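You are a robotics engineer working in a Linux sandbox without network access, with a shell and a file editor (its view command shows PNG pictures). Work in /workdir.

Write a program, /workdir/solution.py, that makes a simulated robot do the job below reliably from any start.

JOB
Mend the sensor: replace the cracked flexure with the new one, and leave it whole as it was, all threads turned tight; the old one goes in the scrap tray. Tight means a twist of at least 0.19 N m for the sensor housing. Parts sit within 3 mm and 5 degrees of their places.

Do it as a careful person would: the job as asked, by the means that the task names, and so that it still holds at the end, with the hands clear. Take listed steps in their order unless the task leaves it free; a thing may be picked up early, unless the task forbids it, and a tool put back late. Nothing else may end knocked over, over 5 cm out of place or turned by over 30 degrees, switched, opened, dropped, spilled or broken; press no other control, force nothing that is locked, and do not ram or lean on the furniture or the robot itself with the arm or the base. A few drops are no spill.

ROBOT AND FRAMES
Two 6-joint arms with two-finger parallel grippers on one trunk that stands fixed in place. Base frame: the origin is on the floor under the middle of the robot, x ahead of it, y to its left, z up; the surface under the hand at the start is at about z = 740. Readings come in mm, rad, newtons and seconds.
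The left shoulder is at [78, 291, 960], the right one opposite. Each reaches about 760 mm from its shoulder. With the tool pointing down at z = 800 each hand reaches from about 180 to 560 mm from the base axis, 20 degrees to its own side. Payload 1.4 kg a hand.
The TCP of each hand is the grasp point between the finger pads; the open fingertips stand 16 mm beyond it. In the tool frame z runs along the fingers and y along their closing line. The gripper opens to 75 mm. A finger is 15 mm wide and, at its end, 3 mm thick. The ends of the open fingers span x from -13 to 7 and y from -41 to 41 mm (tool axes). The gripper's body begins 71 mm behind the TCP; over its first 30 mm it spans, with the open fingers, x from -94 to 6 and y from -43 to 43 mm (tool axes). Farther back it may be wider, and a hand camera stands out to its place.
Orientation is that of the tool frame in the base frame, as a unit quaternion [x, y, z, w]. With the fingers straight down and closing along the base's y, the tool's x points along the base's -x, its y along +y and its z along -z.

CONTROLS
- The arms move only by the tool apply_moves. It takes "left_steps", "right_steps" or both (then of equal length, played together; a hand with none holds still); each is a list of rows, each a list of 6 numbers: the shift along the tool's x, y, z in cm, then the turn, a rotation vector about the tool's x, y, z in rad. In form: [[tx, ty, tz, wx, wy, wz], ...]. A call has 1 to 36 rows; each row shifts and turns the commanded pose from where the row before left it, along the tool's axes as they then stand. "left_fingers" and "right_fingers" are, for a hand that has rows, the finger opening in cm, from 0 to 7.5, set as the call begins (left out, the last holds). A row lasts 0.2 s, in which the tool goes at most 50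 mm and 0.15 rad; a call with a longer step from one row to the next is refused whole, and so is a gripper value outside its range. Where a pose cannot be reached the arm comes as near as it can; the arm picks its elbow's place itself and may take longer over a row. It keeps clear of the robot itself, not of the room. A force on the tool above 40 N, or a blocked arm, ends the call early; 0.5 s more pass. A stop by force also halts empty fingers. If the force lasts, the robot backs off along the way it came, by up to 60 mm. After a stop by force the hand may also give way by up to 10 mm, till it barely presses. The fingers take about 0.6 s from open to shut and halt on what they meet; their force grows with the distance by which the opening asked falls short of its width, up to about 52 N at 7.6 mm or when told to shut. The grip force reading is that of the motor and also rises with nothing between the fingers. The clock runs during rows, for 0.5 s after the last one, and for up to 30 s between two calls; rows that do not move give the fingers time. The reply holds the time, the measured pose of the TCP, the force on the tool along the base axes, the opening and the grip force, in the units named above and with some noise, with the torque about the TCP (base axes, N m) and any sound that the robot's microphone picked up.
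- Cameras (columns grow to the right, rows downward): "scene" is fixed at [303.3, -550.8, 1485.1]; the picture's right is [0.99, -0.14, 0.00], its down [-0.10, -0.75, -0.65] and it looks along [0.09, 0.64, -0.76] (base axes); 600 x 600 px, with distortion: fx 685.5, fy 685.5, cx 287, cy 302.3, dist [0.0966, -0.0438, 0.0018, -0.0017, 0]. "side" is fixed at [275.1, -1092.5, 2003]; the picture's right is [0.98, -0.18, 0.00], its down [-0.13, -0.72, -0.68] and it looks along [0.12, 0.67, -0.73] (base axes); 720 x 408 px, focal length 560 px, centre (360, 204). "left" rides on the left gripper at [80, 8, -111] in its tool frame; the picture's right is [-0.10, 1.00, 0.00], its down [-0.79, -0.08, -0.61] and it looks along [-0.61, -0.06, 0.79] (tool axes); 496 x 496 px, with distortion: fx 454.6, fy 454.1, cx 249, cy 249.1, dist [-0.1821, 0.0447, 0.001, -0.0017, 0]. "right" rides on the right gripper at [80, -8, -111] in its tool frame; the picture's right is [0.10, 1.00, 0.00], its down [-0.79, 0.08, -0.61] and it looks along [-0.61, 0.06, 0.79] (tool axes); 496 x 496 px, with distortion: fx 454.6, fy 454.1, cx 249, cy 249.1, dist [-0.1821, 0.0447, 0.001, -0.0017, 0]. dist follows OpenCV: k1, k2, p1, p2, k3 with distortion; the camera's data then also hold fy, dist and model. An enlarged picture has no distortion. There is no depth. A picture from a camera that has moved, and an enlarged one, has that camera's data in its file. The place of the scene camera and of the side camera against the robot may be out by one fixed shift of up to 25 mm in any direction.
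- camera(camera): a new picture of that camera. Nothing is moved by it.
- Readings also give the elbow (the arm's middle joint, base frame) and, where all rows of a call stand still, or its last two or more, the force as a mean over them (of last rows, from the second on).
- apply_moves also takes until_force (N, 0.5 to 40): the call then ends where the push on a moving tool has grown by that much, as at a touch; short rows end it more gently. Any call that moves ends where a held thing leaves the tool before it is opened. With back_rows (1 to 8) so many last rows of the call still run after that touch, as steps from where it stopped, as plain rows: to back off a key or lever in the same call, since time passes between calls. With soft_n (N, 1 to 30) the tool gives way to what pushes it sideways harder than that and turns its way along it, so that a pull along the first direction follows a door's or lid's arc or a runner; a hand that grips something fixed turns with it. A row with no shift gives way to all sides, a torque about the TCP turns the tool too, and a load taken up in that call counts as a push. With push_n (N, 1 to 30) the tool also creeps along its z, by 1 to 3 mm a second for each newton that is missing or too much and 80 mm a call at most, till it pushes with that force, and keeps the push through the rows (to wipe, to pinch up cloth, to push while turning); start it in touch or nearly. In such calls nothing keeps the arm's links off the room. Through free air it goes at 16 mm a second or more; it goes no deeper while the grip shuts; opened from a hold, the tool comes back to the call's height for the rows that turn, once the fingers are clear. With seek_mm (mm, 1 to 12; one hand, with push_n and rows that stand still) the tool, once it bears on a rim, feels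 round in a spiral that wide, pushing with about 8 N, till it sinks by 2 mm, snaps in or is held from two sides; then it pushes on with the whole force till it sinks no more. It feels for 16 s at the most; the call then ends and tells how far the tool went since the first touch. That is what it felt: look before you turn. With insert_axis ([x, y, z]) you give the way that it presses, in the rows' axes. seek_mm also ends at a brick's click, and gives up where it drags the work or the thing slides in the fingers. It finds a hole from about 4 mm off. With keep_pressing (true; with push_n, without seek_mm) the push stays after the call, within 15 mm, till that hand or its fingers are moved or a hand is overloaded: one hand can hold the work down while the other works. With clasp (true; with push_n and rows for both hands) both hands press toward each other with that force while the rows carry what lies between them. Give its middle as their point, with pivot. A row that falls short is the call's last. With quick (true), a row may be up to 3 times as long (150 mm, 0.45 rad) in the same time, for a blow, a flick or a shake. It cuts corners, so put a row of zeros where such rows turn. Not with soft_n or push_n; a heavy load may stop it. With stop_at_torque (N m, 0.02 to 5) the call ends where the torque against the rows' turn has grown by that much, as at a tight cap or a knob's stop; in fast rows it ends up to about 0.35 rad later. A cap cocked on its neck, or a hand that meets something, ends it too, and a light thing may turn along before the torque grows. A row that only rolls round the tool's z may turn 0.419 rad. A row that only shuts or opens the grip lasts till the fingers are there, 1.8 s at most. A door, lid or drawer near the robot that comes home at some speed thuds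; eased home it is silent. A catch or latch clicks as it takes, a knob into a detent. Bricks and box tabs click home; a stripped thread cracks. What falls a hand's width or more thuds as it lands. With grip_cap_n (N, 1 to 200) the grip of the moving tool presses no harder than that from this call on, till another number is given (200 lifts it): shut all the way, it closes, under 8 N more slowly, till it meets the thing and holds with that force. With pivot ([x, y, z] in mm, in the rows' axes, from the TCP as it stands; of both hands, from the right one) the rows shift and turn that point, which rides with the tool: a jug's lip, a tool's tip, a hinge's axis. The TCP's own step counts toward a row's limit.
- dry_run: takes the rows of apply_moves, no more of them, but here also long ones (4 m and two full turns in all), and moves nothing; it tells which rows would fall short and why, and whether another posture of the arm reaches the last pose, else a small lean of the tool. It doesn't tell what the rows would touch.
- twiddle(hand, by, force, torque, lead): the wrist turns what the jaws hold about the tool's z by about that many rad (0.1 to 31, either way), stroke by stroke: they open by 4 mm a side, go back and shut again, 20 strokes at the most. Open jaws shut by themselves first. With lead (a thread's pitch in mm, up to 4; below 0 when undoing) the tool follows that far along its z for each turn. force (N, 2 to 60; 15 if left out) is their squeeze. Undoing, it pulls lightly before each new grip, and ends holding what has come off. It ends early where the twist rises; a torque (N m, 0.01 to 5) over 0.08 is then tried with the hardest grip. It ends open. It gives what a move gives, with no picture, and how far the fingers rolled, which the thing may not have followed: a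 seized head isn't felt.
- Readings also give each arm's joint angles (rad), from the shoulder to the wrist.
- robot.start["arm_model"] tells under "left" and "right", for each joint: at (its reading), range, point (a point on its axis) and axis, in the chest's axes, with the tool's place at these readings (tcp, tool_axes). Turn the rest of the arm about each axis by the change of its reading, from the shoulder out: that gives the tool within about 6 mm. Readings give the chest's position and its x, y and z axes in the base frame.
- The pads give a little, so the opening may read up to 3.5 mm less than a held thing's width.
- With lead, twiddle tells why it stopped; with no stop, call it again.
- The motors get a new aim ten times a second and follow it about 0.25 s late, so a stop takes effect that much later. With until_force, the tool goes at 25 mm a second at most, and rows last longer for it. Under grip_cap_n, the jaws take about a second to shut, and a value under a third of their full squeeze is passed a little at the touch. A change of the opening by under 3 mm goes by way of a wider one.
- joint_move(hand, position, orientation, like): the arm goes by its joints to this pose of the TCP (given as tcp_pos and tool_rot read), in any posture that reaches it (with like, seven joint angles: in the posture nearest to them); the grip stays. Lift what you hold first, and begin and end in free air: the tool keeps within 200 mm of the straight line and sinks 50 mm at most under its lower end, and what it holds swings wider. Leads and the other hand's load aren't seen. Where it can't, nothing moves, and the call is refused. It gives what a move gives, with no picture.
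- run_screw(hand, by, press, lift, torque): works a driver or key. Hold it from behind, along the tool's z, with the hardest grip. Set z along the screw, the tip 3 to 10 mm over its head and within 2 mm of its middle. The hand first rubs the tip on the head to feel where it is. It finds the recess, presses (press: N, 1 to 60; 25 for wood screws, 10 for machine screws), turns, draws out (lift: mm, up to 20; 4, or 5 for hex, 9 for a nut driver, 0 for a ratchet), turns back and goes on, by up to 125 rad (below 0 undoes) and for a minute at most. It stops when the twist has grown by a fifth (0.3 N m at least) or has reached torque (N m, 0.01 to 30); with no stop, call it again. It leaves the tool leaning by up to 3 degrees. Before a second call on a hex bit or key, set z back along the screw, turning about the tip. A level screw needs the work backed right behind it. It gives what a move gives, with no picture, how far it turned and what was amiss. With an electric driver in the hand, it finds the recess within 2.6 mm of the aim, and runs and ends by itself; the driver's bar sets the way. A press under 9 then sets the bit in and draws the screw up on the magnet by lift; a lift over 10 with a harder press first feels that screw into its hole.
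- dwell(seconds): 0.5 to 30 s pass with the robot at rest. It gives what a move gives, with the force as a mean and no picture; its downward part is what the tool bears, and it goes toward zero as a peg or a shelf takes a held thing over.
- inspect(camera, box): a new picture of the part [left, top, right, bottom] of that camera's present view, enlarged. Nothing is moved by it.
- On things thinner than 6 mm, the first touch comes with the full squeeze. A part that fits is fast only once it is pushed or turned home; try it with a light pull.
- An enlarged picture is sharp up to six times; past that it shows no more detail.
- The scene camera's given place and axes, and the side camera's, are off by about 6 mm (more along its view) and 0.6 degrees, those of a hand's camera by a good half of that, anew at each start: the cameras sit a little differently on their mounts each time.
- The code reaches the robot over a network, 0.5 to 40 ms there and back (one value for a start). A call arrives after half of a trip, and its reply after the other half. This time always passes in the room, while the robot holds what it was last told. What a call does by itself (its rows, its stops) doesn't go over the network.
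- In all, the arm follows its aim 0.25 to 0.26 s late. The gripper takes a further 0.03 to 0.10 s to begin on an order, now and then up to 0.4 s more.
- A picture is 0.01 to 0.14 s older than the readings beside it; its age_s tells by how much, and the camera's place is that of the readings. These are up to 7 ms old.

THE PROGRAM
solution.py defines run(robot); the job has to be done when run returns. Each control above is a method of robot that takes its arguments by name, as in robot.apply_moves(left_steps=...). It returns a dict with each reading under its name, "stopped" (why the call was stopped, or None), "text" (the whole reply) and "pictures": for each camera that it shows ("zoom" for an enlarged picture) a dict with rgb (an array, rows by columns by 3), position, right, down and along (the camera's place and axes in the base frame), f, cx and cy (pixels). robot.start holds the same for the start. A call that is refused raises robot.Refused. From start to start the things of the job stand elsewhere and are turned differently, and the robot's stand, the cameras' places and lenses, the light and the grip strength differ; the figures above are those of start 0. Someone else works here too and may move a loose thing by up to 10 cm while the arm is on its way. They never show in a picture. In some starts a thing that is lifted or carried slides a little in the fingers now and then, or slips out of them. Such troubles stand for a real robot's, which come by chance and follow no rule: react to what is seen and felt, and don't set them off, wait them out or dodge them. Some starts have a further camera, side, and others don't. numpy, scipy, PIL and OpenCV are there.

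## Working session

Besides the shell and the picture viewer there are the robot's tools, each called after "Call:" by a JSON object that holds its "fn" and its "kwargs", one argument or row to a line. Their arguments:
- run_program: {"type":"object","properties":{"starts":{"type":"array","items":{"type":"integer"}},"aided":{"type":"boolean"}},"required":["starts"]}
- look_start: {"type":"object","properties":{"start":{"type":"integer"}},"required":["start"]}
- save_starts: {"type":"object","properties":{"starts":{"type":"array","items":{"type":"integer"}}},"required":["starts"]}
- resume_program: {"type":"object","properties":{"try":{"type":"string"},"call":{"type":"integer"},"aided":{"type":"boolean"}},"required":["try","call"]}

Start 0 reads:
time_s: 0.0
left_tcp_pos: [299.6, 147.5, 1022.6]
left_tool_rot: [0.002, 1.0, -0.004, 0.001]
left_force: [-0.4, 0.4, 0.4]
left_torque: [0.02, 0.0, 0.0]
left_finger_gap: 74.9
left_grasp_force: 0.1
left_joint angles: [0.49, 0.201, 0.0, 1.435, 1.501, 1.564, 0.487]
left_elbow: [123.9, 266.0, 1219.0]
right_tcp_pos: [253.8, -101.6, 1022.3]
right_tool_rot: [-0.004, 1.0, -0.004, -0.001]
right_force: [0.2, 0.1, -0.8]
right_torque: [0.0, -0.05, 0.0]
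right_finger_gap: 74.9
right_grasp_force: 0.1
right_joint angles: [0.698, 0.161, 0.0, 1.484, 1.503, 1.576, 0.691]
right_elbow: [108.1, -260.2, 1220.9]
chest position: [-0.1, 0.1, 960.0]
chest axes: [[1.0, 0.0004, 0.0], [-0.0004, 1.0, 0.0], [0.0, 0.0, 1.0]]
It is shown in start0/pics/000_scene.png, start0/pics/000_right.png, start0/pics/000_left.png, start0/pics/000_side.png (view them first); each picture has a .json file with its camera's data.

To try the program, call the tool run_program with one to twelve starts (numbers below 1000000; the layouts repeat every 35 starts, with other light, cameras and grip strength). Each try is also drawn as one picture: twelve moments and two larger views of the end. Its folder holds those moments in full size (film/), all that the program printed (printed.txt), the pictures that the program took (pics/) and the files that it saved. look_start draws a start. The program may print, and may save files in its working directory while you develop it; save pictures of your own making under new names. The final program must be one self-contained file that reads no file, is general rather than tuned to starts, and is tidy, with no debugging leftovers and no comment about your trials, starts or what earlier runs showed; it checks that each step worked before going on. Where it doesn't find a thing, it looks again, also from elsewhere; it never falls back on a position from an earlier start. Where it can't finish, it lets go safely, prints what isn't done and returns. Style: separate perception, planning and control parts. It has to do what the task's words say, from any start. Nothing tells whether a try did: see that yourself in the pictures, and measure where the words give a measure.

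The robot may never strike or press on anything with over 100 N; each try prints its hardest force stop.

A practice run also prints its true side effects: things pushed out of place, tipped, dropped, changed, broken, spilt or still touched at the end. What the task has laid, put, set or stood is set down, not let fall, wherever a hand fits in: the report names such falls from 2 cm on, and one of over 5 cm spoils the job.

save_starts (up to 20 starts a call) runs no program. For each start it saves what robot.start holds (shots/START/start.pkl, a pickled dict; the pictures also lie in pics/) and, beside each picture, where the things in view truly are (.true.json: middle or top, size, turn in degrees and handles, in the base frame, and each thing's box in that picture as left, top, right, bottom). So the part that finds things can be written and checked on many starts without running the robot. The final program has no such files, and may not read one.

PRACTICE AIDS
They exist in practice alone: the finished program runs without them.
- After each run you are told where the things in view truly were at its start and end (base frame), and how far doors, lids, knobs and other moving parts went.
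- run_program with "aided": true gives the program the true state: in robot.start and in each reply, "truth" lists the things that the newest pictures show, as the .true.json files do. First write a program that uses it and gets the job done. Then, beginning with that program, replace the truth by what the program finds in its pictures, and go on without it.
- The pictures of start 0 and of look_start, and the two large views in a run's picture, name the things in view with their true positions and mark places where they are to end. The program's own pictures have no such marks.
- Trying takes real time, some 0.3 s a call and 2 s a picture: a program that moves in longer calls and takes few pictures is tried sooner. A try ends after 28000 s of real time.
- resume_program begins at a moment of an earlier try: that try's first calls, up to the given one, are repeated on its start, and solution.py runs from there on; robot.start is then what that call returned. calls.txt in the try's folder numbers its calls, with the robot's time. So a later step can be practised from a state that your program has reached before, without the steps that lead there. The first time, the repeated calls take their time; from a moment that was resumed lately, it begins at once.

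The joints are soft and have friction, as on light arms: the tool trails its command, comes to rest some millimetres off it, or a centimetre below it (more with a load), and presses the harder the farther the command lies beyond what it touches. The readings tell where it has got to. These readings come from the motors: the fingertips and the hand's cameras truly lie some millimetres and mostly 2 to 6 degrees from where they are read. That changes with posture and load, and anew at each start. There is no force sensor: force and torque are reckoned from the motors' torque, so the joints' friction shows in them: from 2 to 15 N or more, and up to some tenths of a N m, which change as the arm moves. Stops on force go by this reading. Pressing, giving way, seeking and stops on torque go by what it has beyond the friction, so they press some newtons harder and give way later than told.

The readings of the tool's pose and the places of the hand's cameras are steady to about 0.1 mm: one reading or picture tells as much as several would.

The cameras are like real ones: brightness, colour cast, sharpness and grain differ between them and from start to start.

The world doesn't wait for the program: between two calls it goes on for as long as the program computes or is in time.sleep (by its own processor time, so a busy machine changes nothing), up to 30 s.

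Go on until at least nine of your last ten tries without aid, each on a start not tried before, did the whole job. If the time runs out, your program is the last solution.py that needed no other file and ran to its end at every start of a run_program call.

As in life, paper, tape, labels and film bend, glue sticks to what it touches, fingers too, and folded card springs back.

```bash
cd /workdir; ls -laR . | head -60; for f in start0/pics/*.json; do echo $f; cat $f; echo; done; nproc; free -g; python3 -c "import cv2, numpy, scipy; print(cv2.__version__, numpy.__version__, scipy.__version__)"
```

```text
.:
total 16
drwxr-xr-x  4 agent agent 4096 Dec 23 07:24 .
drwxr-xr-x 22 root  root  4096 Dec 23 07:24 ..
drwxr-xr-x  2 agent agent 4096 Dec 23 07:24 pics
drwxr-xr-x  3 agent agent 4096 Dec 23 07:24 start0

./pics:
total 8
drwxr-xr-x 2 agent agent 4096 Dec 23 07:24 .
drwxr-xr-x 4 agent agent 4096 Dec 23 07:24 ..

./start0:
total 12
drwxr-xr-x 3 agent agent 4096 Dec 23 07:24 .
drwxr-xr-x 4 agent agent 4096 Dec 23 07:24 ..
drwxr-xr-x 2 agent agent 4096 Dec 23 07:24 pics

./start0/pics:
total 1520
drwxr-xr-x 2 agent agent   4096 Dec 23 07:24 .
drwxr-xr-x 3 agent agent   4096 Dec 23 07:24 ..
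-rw-r--r-- 1 agent agent    276 Jan  1  1970 000_left.json
-rw-r--r-- 1 agent agent 362725 Jan  1  1970 000_left.png
-rw-r--r-- 1 agent agent    275 Jan  1  1970 000_right.json
-rw-r--r-- 1 agent agent 273730 Jan  1  1970 000_right.png
-rw-r--r-- 1 agent agent    276 Jan  1  1970 000_scene.json
-rw-r--r-- 1 agent agent 516459 Jan  1  1970 000_scene.png
-rw-r--r-- 1 agent agent    197 Jan  1  1970 000_side.json
-rw-r--r-- 1 agent agent 368708 Jan  1  1970 000_side.png
start0/pics/000_left.json
{"position": [219.6, 156.7, 1132.8], "right": [0.1007, 0.9949, -0.0076], "down": [0.7861, -0.0748, 0.6136], "along": [0.6099, -0.0677, -0.7896], "f": 454.6, "cx": 249.0, "cy": 249.1, "fy": 454.1, "dist": [-0.1821, 0.0447, 0.001, -0.0017, 0], "model": "radial", "age_s": 0.029}
start0/pics/000_right.json
{"position": [173.0, -109.9, 1133.4], "right": [-0.1057, 0.9944, -0.0075], "down": [0.787, 0.0882, 0.6106], "along": [0.6078, 0.0587, -0.7919], "f": 454.6, "cx": 249.0, "cy": 249.1, "fy": 454.1, "dist": [-0.1821, 0.0447, 0.001, -0.0017, 0], "model": "radial", "age_s": 0.036}
start0/pics/000_scene.json
{"position": [303.3, -550.8, 1485.1], "right": [0.9907, -0.1361, 0.0], "down": [-0.1035, -0.7533, -0.6494], "along": [0.0884, 0.6434, -0.7604], "f": 685.5, "cx": 287.0, "cy": 302.3, "fy": 685.5, "dist": [0.0966, -0.0438, 0.0018, -0.0017, 0], "model": "radial", "age_s": 0.095}
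start0/pics/000_side.json
{"position": [275.1, -1092.5, 2003.0], "right": [0.984, -0.1781, 0.0], "down": [-0.1309, -0.7232, -0.6782], "along": [0.1208, 0.6673, -0.7349], "f": 560.5, "cx": 360.0, "cy": 204.0, "age_s": 0.109}
2
               total        used        free      shared  buff/cache   available
Mem:               3           0           3           0           0           3
Swap:              0           0           0
4.12.0 2.3.5 1.16.1
```

View /workdir/start0/pics/000_scene.png

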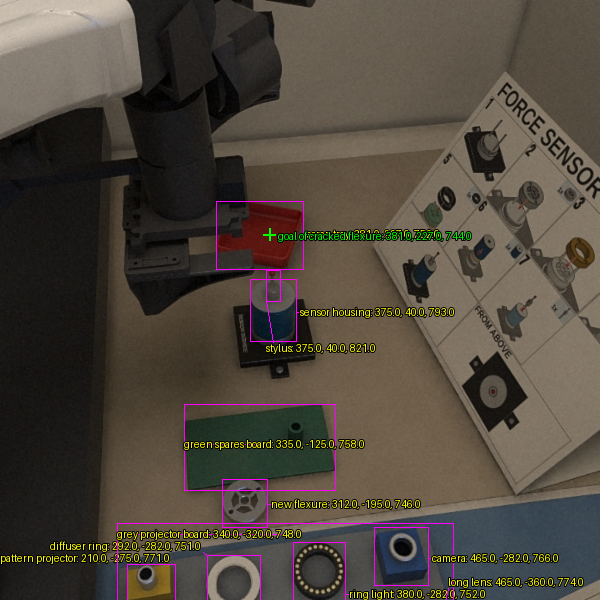

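View /workdir/start0/pics/000_right.png

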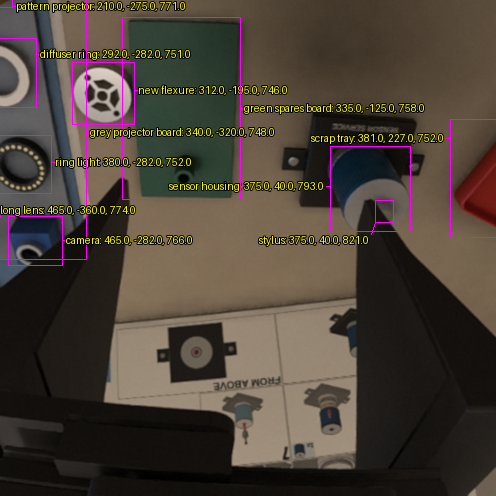

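View /workdir/start0/pics/000_left.png

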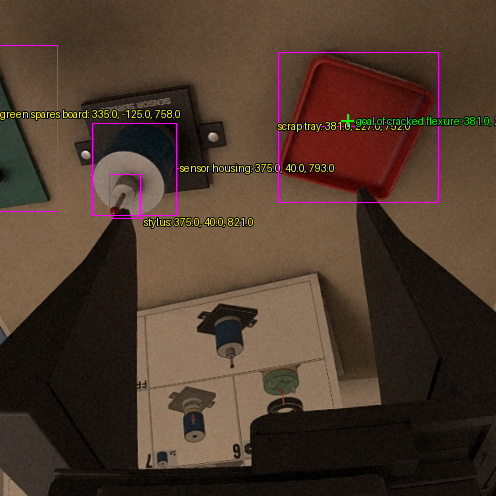

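View /workdir/start0/pics/000_side.png

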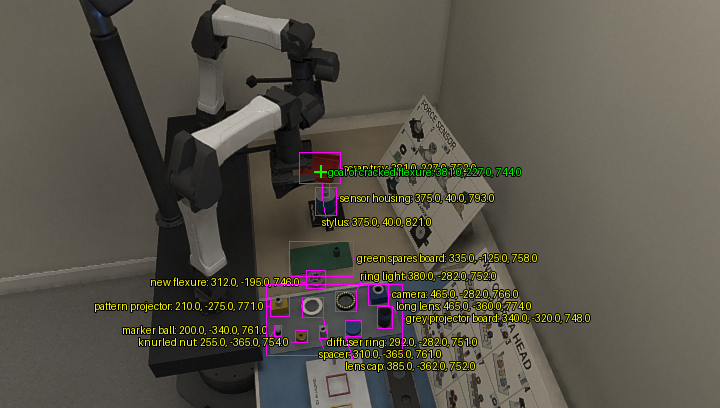

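Call:
{"fn": "save_starts", "kwargs": {
  "starts": [0,1,2,3,4,5,6,7,8,9,10,11,12,13,14,15,16,17,18,19]
}}

```text
shots/0: start.pkl, pics/000_scene.true.json, pics/000_right.true.json, pics/000_left.true.json, pics/000_side.true.json
shots/1: start.pkl, pics/000_scene.true.json, pics/000_right.true.json, pics/000_left.true.json, pics/000_side.true.json
shots/2: start.pkl, pics/000_scene.true.json, pics/000_right.true.json, pics/000_left.true.json, pics/000_side.true.json
shots/3: start.pkl, pics/000_scene.true.json, pics/000_right.true.json, pics/000_left.true.json, pics/000_side.true.json
shots/4: start.pkl, pics/000_scene.true.json, pics/000_right.true.json, pics/000_left.true.json, pics/000_side.true.json
shots/5: start.pkl, pics/000_scene.true.json, pics/000_right.true.json, pics/000_left.true.json, pics/000_side.true.json
shots/6: start.pkl, pics/000_scene.true.json, pics/000_right.true.json, pics/000_left.true.json, pics/000_side.true.json
shots/7: start.pkl, pics/000_scene.true.json, pics/000_right.true.json, pics/000_left.true.json, pics/000_side.true.json
shots/8: start.pkl, pics/000_scene.true.json, pics/000_right.true.json, pics/000_left.true.json, pics/000_side.true.json
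shots/9: start.pkl, pics/000_scene.true.json, pics/000_right.true.json, pics/000_left.true.json, pics/000_side.true.json
shots/10: start.pkl, pics/000_scene.true.json, pics/000_right.true.json, pics/000_left.true.json, pics/000_side.true.json
shots/11: start.pkl, pics/000_scene.true.json, pics/000_right.true.json, pics/000_left.true.json, pics/000_side.true.json
shots/12: start.pkl, pics/000_scene.true.json, pics/000_right.true.json, pics/000_left.true.json, pics/000_side.true.json
shots/13: start.pkl, pics/000_scene.true.json, pics/000_right.true.json, pics/000_left.true.json, pics/000_side.true.json
shots/14: start.pkl, pics/000_scene.true.json, pics/000_right.true.json, pics/000_left.true.json, pics/000_side.true.json
shots/15: start.pkl, pics/000_scene.true.json, pics/000_right.true.json, pics/000_left.true.json, pics/000_side.true.json
shots/16: start.pkl, pics/000_scene.true.json, pics/000_right.true.json, pics/000_left.true.json, pics/000_side.true.json
shots/17: start.pkl, pics/000_scene.true.json, pics/000_right.true.json, pics/000_left.true.json, pics/000_side.true.json
shots/18: start.pkl, pics/000_scene.true.json, pics/000_right.true.json, pics/000_left.true.json, pics/000_side.true.json
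shots/19: start.pkl, pics/000_scene.true.json, pics/000_right.true.json, pics/000_left.true.json, pics/000_side.true.json
```

```bash
cd /workdir; cat > solution.py <<'EOF'
import numpy as np
def run(robot):
    print({k:v for k,v in robot.start.items() if k not in('pictures',)})
    for box in ([370,60,600,290],[370,200,600,430],[400,300,600,500],[220,250,330,390],[180,390,340,540]):
        r=robot.inspect(camera='scene',box=box)
        print(r['text'])
    r=robot.inspect(camera='left',box=[70,70,240,240])
    r=robot.inspect(camera='right',box=[50,40,150,140])
    print({k:(v if k!='rgb' else v.shape) for k,v in r['pictures']['zoom'].items()})
EOF
```

```text
(no output)
```

Call:
{"fn": "run_program", "kwargs": {
  "starts": [0],
  "aided": true
}}

```text
start 0: the program ran to its end; ended at 0 s after 7 calls; force stops 0; side effects: none; picture: runs/002_start0/film.png
truly, at the start (base frame, mm): new flexure middle [312.0, -195.0, 746.0], turned 34.0 degrees; stylus middle [375.0, 40.0, 821.0], turned -90.0 degrees; sensor housing middle [375.0, 40.0, 793.0], turned -90.0 degrees; scrap tray top [381.0, 227.0, 744.0], turned -113.0 degrees; green spares board middle [335.0, -125.0, 758.0], turned -90.0 degrees; scrap tray middle [381.0, 227.0, 752.0], turned -113.0 degrees; pattern projector middle [210.0, -275.0, 771.0], turned -90.0 degrees; diffuser ring middle [292.0, -282.0, 751.0], turned -90.0 degrees; ring light middle [380.0, -282.0, 752.0], turned -90.0 degrees; marker ball middle [200.0, -340.0, 761.0], turned -90.0 degrees; grey projector board middle [340.0, -320.0, 748.0], turned -90.0 degrees; knurled nut middle [255.0, -365.0, 754.0], turned -90.0 degrees; spacer middle [310.0, -365.0, 761.0], turned -90.0 degrees; camera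 middle [465.0, -282.0, 766.0], turned -90.0 degrees; lens cap middle [385.0, -362.0, 752.0], turned -90.0 degrees; long lens middle [465.0, -360.0, 774.0], turned -90.0 degrees
truly, at the end (base frame, mm): new flexure middle [312.0, -195.0, 746.0], turned 34.0 degrees; stylus middle [375.0, 40.0, 821.0], turned -90.0 degrees; sensor housing middle [375.0, 40.0, 793.0], turned -90.0 degrees; scrap tray top [381.0, 227.0, 744.0], turned -113.0 degrees; green spares board middle [335.0, -125.0, 758.0], turned -90.0 degrees; scrap tray middle [381.0, 227.0, 752.0], turned -113.0 degrees; pattern projector middle [210.0, -275.0, 771.0], turned -90.0 degrees; diffuser ring middle [292.0, -282.0, 751.0], turned -90.0 degrees; ring light middle [380.0, -282.0, 752.0], turned -90.0 degrees; marker ball middle [200.0, -340.0, 761.0], turned -90.0 degrees; grey projector board middle [340.0, -320.0, 748.0], turned -90.0 degrees; knurled nut middle [255.0, -365.0, 754.0], turned -90.0 degrees; spacer middle [310.0, -365.0, 761.0], turned -90.0 degrees; camera middle [465.0, -282.0, 766.0], turned -90.0 degrees; lens cap middle [385.0, -362.0, 752.0], turned -90.0 degrees; long lens middle [465.0, -360.0, 774.0], turned -90.0 degrees
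 -365.0, 761.0], 'size': [18.0, 18.0, 30.0], 'yaw': -90.0, 'tilt': 0, 'foot_top_z': [746.0, 776.0]}, {'name': 'camera', 'centre': [465.0, -282.0, 766.0], 'size': [42.0, 42.0, 40.0], 'yaw': -90.0, 'tilt': 0, 'foot_top_z': [746.0, 786.0]}, {'name': 'lens cap', 'centre': [385.0, -362.0, 752.0], 'size': [41.0, 41.0, 12.0], 'yaw': -90.0, 'tilt': 0, 'foot_top_z': [746.0, 758.0]}, {'name': 'long lens', 'centre': [465.0, -360.0, 774.0], 'size': [34.0, 34.0, 55.0], 'yaw': -90.0, 'tilt': 0, 'foot_top_z': [746.0, 801.0]}], 'arm_model': {'left': {'at': [0.49079, 0.20106, 0.0, 1.43414, 1.50168, 1.56399, 0.48677], 'range': [[-2.58309, 3.01942], [-1.53589, 2.05949], [0.0, 0.0], [0.03491, 3.05433], [-1.53589, 1.53589], [0.03491, 3.10669], [-2.05949, 2.05949]], 'point': [[60.0, 300.0, -40.9], [77.6, 290.6, 0.0], [77.6, 290.6, 0.0], [124.1, 265.7, 258.7], [343.2, 148.6, 302.8], [378.3, 129.9, 229.0], [343.5, 148.2, 193.5]], 'axis': [[0.0, 0.0, -1.0], [0.4714, 0.8819, 0.0], [0.0, 0.0, 0.0], [0.4714, 0.8819, 0.0], [0.4714, 0.8819, 0.0], [0.8819, -0.4713, 0.0046], [-0.0009, 0.0081, 1.0]], 'slides': [False, False, False, False, False, False, False], 'tcp': [299.6, 147.3, 62.5], 'tool_axes': [[-1.0, 0.0041, -0.0009], [0.0041, 1.0, -0.0081], [0.0009, -0.0081, -1.0]]}, 'right': {'at': [0.69883, 0.16127, 0.0, 1.48301, 1.50343, 1.57621, 0.69132], 'range': [[-2.58309, 3.01942], [-1.53589, 2.05949], [0.0, 0.0], [0.03491, 3.05433], [-1.53589, 1.53589], [0.03491, 3.10669], [-2.05949, 2.05949]], 'point': [[60.0, -300.0, -40.9], [75.3, -287.1, 0.0], [75.3, -287.1, 0.0], [107.8, -259.8, 260.6], [298.2, -99.8, 302.4], [328.1, -74.7, 228.2], [297.8, -100.4, 193.1]], 'axis': [[0.0, 0.0, 1.0], [-0.6433, 0.7656, 0.0], [0.0, 0.0, 0.0], [-0.6433, 0.7656, 0.0], [-0.6433, 0.7656, 0.0], [-0.7656, -0.6433, 0.0061],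 [-0.0012, -0.0081, -1.0]], 'slides': [False, False, False, False, False, False, False], 'tcp': [253.7, -101.8, 62.2], 'tool_axes': [[-1.0, -0.0075, 0.0013], [-0.0075, 0.9999, -0.0081], [-0.0012, -0.0081, -1.0]]}}}
2.64 times; it has an f, cx and cy of its own
2.62 times; it has an f, cx and cy of its own
3.03 times; it has an f, cx and cy of its own
4.29 times; it has an f, cx and cy of its own
3.76 times; it has an f, cx and cy of its own
{'position': array([ 172.9, -110. , 1133.4]), 'right': array([-0.1057,  0.9944, -0.0076]), 'down': array([0.7869, 0.0882, 0.6108]), 'along': array([ 0.608 ,  0.0586, -0.7918]), 'f': 1955.6, 'cx': 927.0, 'cy': 975.0, 'age_s': 0.031, 'rgb': (496, 496, 3)}
```

```bash
cd /workdir; ls -R runs | head -50; cat runs/002_start0/printed.txt | head -c 6000; cat shots/0/pics/000_scene.true.json | head -c 3000
```

```text
runs:
002_start0

runs/002_start0:
calls.txt
film
film.png
pics
printed.txt
solution.py

runs/002_start0/film:
00_0s.png
01_0s.png
02_0s.png
03_0s.png
04_0s.png
05_0s.png
06_0s.png
07_0s.png
08_0s.png
09_0s.png
10_0s.png
11_0s.png

runs/002_start0/pics:
000_left.json
000_left.png
000_right.json
000_right.png
000_scene.json
000_scene.png
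000_side.json
000_side.png
001_zoom.json
001_zoom.png
002_zoom.json
002_zoom.png
003_zoom.json
003_zoom.png
004_zoom.json
004_zoom.png
005_zoom.json
005_zoom.png
006_zoom.json
006_zoom.png
007_zoom.json
007_zoom.png
{'stopped': None, 'text': 'time_s: 0.0\nleft_tcp_pos: [299.6, 147.5, 1022.6]\nleft_tool_rot: [0.002, 1.0, -0.004, 0.001]\nleft_force: [-0.4, 0.4, 0.4]\nleft_torque: [0.02, 0.0, 0.0]\nleft_finger_gap: 74.9\nleft_grasp_force: 0.1\nleft_joint angles: [0.49, 0.201, 0.0, 1.435, 1.501, 1.564, 0.487]\nleft_elbow: [123.9, 266.0, 1219.0]\nright_tcp_pos: [253.8, -101.6, 1022.3]\nright_tool_rot: [-0.004, 1.0, -0.004, -0.001]\nright_force: [0.2, 0.1, -0.8]\nright_torque: [0.0, -0.05, 0.0]\nright_finger_gap: 74.9\nright_grasp_force: 0.1\nright_joint angles: [0.698, 0.161, 0.0, 1.484, 1.503, 1.576, 0.691]\nright_elbow: [108.1, -260.2, 1220.9]\nchest position: [-0.1, 0.1, 960.0]\nchest axes: [[1.0, 0.0004, 0.0], [-0.0004, 1.0, 0.0], [0.0, 0.0, 1.0]]', 'time_s': 0.0, 'left_tcp_pos': [299.6, 147.5, 1022.6], 'left_tool_rot': [0.002, 1.0, -0.004, 0.001], 'left_force': [-0.4, 0.4, 0.4], 'left_torque': [0.02, 0.0, 0.0], 'left_finger_gap': 74.9, 'left_grasp_force': 0.1, 'left_joint angles': [0.49, 0.201, 0.0, 1.435, 1.501, 1.564, 0.487], 'left_elbow': [123.9, 266.0, 1219.0], 'right_tcp_pos': [253.8, -101.6, 1022.3], 'right_tool_rot': [-0.004, 1.0, -0.004, -0.001], 'right_force': [0.2, 0.1, -0.8], 'right_torque': [0.0, -0.05, 0.0], 'right_finger_gap': 74.9, 'right_grasp_force': 0.1, 'right_joint angles': [0.698, 0.161, 0.0, 1.484, 1.503, 1.576, 0.691], 'right_elbow': [108.1, -260.2, 1220.9], 'chest position': [-0.1, 0.1, 960.0], 'chest axes': [[1.0, 0.0004, 0.0], [-0.0004, 1.0, 0.0], [0.0, 0.0, 1.0]], 'truth': [{'name': 'new flexure', 'centre': [312.0, -195.0, 746.0], 'size': [50.0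, 50.0, 12.0], 'yaw': 34.0, 'tilt': 0, 'foot_top_z': [740.0, 752.0]}, {'name': 'stylus', 'centre': [375.0, 40.0, 821.0], 'size': [18.0, 18.0, 91.0], 'yaw': -90.0, 'tilt': 0, 'foot_top_z': [776.0, 867.0]}, {'name': 'sensor housing', 'centre': [375.0, 40.0, 793.0], 'size': [58.0, 58.0, 58.0], 'yaw': -90.0, 'tilt': 0, 'foot_top_z': [764.0, 822.0]}, {'name': 'scrap tray', 'top': [381.0, 227.0, 744.0], 'size': [104.0, 104.0], 'yaw': -113.0}, {'name': 'green spares board', 'centre': [335.0, -125.0, 758.0], 'size': [90.0, 170.0, 36.0], 'yaw': -90.0, 'tilt': 0, 'foot_top_z': [740.0, 776.0]}, {'name': 'scrap tray', 'centre': [381.0, 227.0, 752.0], 'size': [110.0, 110.0, 25.0], 'yaw': -113.0, 'tilt': 0, 'foot_top_z': [740.0, 765.0]}, {'name': 'pattern projector', 'centre': [210.0, -275.0, 771.0], 'size': [28.0, 42.0, 50.0], 'yaw': -90.0, 'tilt': 0, 'foot_top_z': [746.0, 796.0]}, {'name': 'diffuser ring', 'centre': [292.0, -282.0, 751.0], 'size': [54.0, 54.0, 10.0], 'yaw': -90.0, 'tilt': 0, 'foot_top_z': [746.0, 756.0]}, {'name': 'ring light', 'centre': [380.0, -282.0, 752.0], 'size': [54.0, 54.0, 12.0], 'yaw': -90.0, 'tilt': 0, 'foot_top_z': [746.0, 758.0]}, {'name': 'marker ball', 'centre': [200.0, -340.0, 761.0], 'size': [19.0, 19.0, 30.0], 'yaw': -90.0, 'tilt': 0, 'foot_top_z': [746.0, 776.0]}, {'name': 'grey projector board', 'centre': [340.0, -320.0, 748.0], 'size': [150.0, 330.0, 16.0], 'yaw': -90.0, 'tilt': 0, 'foot_top_z': [740.0, 756.0]}, {'name': 'knurled nut', 'centre': [255.0, -365.0, 754.0], 'size': [27.0, 27.0, 16.0], 'yaw': -90.0, 'tilt': 0, 'foot_top_z': [746.0, 762.0]}, {'name': 'spacer', 'centre': [310.0, -365.0, 761.0], 'size': [18.0, 18.0, 30.0], 'yaw': -90.0, 'tilt': 0, 'foot_top_z': [746.0, 776.0]}, {'name': 'camera', 'centre': [465.0, -282.0, 766.0], 'size':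 [42.0, 42.0, 40.0], 'yaw': -90.0, 'tilt': 0, 'foot_top_z': [746.0, 786.0]}, {'name': 'lens cap', 'centre': [385.0, -362.0, 752.0], 'size': [41.0, 41.0, 12.0], 'yaw': -90.0, 'tilt': 0, 'foot_top_z': [746.0, 758.0]}, {'name': 'long lens', 'centre': [465.0, -360.0, 774.0], 'size': [34.0, 34.0, 55.0], 'yaw': -90.0, 'tilt': 0, 'foot_top_z': [746.0, 801.0]}], 'arm_model': {'left': {'at': [0.49079, 0.20106, 0.0, 1.43414, 1.50168, 1.56399, 0.48677], 'range': [[-2.58309, 3.01942], [-1.53589, 2.05949], [0.0, 0.0], [0.03491, 3.05433], [-1.53589, 1.53589], [0.03491, 3.10669], [-2.05949, 2.05949]], 'point': [[60.0, 300.0, -40.9], [77.6, 290.6, 0.0], [77.6, 290.6, 0.0], [124.1, 265.7, 258.7], [343.2, 148.6, 302.8], [378.3, 129.9, 229.0], [343.5, 148.2, 193.5]], 'axis': [[0.0, 0.0, -1.0], [0.4714, 0.8819, 0.0], [0.0, 0.0, 0.0], [0.4714, 0.8819, 0.0], [0.4714, 0.8819, 0.0], [0.8819, -0.4713, 0.0046], [-0.0009, 0.0081, 1.0]], 'slides': [False, False, False, False, False, False, False], 'tcp': [299.6, 147.3, 62.5], 'tool_axes': [[-1.0, 0.0041, -0.0009], [0.0041, 1.0, -0.0081], [0.0009, -0.0081, -1.0]]}, 'right': {'at': [0.69883, 0.16127, 0.0, 1.48301, 1.50343, 1.57621, 0.69132], 'range': [[-2.58309, 3.01942], [-1.53589, 2.05949], [0.0, 0.0], [0.03491, 3.05433], [-1.53589, 1.53589], [0.03491, 3.10669], [-2.05949, 2.05949]], 'point': [[60.0, -300.0, -40.9], [75.3, -287.1, 0.0], [75.3, -287.1, 0.0], [107.8, -259.8, 260.6], [298.2, -99.8, 302.4], [328.1, -74.7, 228.2], [297.8, -100.4, 193.1]], 'axis': [[0.0, 0.0, 1.0], [-0.6433, 0.7656, 0.0], [0.0, 0.0, 0.0], [-0.6433, 0.7656, 0.0], [-0.6433, 0.7656, 0.0], [-0.7656, -0.6433, 0.0061], [-0.0012, -0.0081, -1.0]], 'slides': [False, False, False, False, False, False, False], 'tcp': [253.7, -101.8, 62.2], 'tool_axes': [[-1.0, -0.0075, 0.0013], [-0.0075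, 0.9999, -0.0081], [-0.0012, -0.0081, -1.0]]}}}
2.64 times; it has an f, cx and cy of its own
2.62 times; it has an f, cx and cy of its own
3.03 times; it has an f, cx and cy of its own
4.29 times; it has an f, cx and cy of its own
3.76 times; it has an f, cx and cy of its own
{'position': array([ 172.9, -110. , 1133.4]), 'right': array([-0.1057,  0.9944, -0.0076]), 'down': array([0.7869, 0.0882, 0.6108]), 'along': array([ 0.608 ,  0.0586, -0.7918]), 'f': 1955.6, 'cx': 927.0, 'cy': 975.0, 'age_s': 0.031, 'rgb': (496, 496, 3)}
{"time_s": 0.0, "things": [{"name": "new flexure", "centre": [312.0, -195.0, 746.0], "size": [50.0, 50.0, 12.0], "yaw": 34.0, "tilt": 0, "foot_top_z": [740.0, 752.0], "box": [222, 479, 267, 527]}, {"name": "stylus", "centre": [375.0, 40.0, 821.0], "size": [18.0, 18.0, 91.0], "yaw": -90.0, "tilt": 0, "foot_top_z": [776.0, 867.0], "box": [266, 270, 280, 301]}, {"name": "sensor housing", "centre": [375.0, 40.0, 793.0], "size": [58.0, 58.0, 58.0], "yaw": -90.0, "tilt": 0, "foot_top_z": [764.0, 822.0], "box": [250, 279, 296, 341]}, {"name": "scrap tray", "top": [381.0, 227.0, 744.0], "size": [104.0, 104.0], "yaw": -113.0}, {"name": "green spares board", "centre": [335.0, -125.0, 758.0], "size": [90.0, 170.0, 36.0], "yaw": -90.0, "tilt": 0, "foot_top_z": [740.0, 776.0], "box": [184, 404, 335, 490]}, {"name": "scrap tray", "centre": [381.0, 227.0, 752.0], "size": [110.0, 110.0, 25.0], "yaw": -113.0, "tilt": 0, "foot_top_z": [740.0, 765.0], "box": [216, 201, 303, 269]}, {"name": "pattern projector", "centre": [210.0, -275.0, 771.0], "size": [28.0, 42.0, 50.0], "yaw": -90.0, "tilt": 0, "foot_top_z": [746.0, 796.0], "box": [127, 564, 175, 610]}, {"name": "diffuser ring", "centre": [292.0, -282.0, 751.0], "size": [54.0, 54.0, 10.0], "yaw": -90.0, "tilt": 0, "foot_top_z":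 [746.0, 756.0], "box": [207, 555, 260, 615]}, {"name": "ring light", "centre": [380.0, -282.0, 752.0], "size": [54.0, 54.0, 12.0], "yaw": -90.0, "tilt": 0, "foot_top_z": [746.0, 758.0], "box": [293, 542, 345, 601]}, {"name": "marker ball", "centre": [200.0, -340.0, 761.0], "size": [19.0, 19.0, 30.0], "yaw": -90.0, "tilt": 0, "foot_top_z": [746.0, 776.0]}, {"name": "grey projector board", "centre": [340.0, -320.0, 748.0], "size": [150.0, 330.0, 16.0], "yaw": -90.0, "tilt": 0, "foot_top_z": [740.0, 756.0], "box": [117, 523, 453, 620]}, {"name": "knurled nut", "centre": [255.0, -365.0, 754.0], "size": [27.0, 27.0, 16.0], "yaw": -90.0, "tilt": 0, "foot_top_z": [746.0, 762.0]}, {"name": "spacer", "centre": [310.0, -365.0, 761.0], "size": [18.0, 18.0, 30.0], "yaw": -90.0, "tilt": 0, "foot_top_z": [746.0, 776.0]}, {"name": "camera", "centre": [465.0, -282.0, 766.0], "size": [42.0, 42.0, 40.0], "yaw": -90.0, "tilt": 0, "foot_top_z": [746.0, 786.0], "box": [374, 527, 428, 585]}, {"name": "lens cap", "centre": [385.0, -362.0, 752.0], "size": [41.0, 41.0, 12.0], "yaw": -90.0, "tilt": 0, "foot_top_z": [746.0, 758.0]}, {"name": "long lens", "centre": [465.0, -360.0, 774.0], "size": [34.0, 34.0, 55.0], "yaw": -90.0, "tilt": 0, "foot_top_z": [746.0, 801.0], "box": [409, 606, 444, 619]}]}
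```

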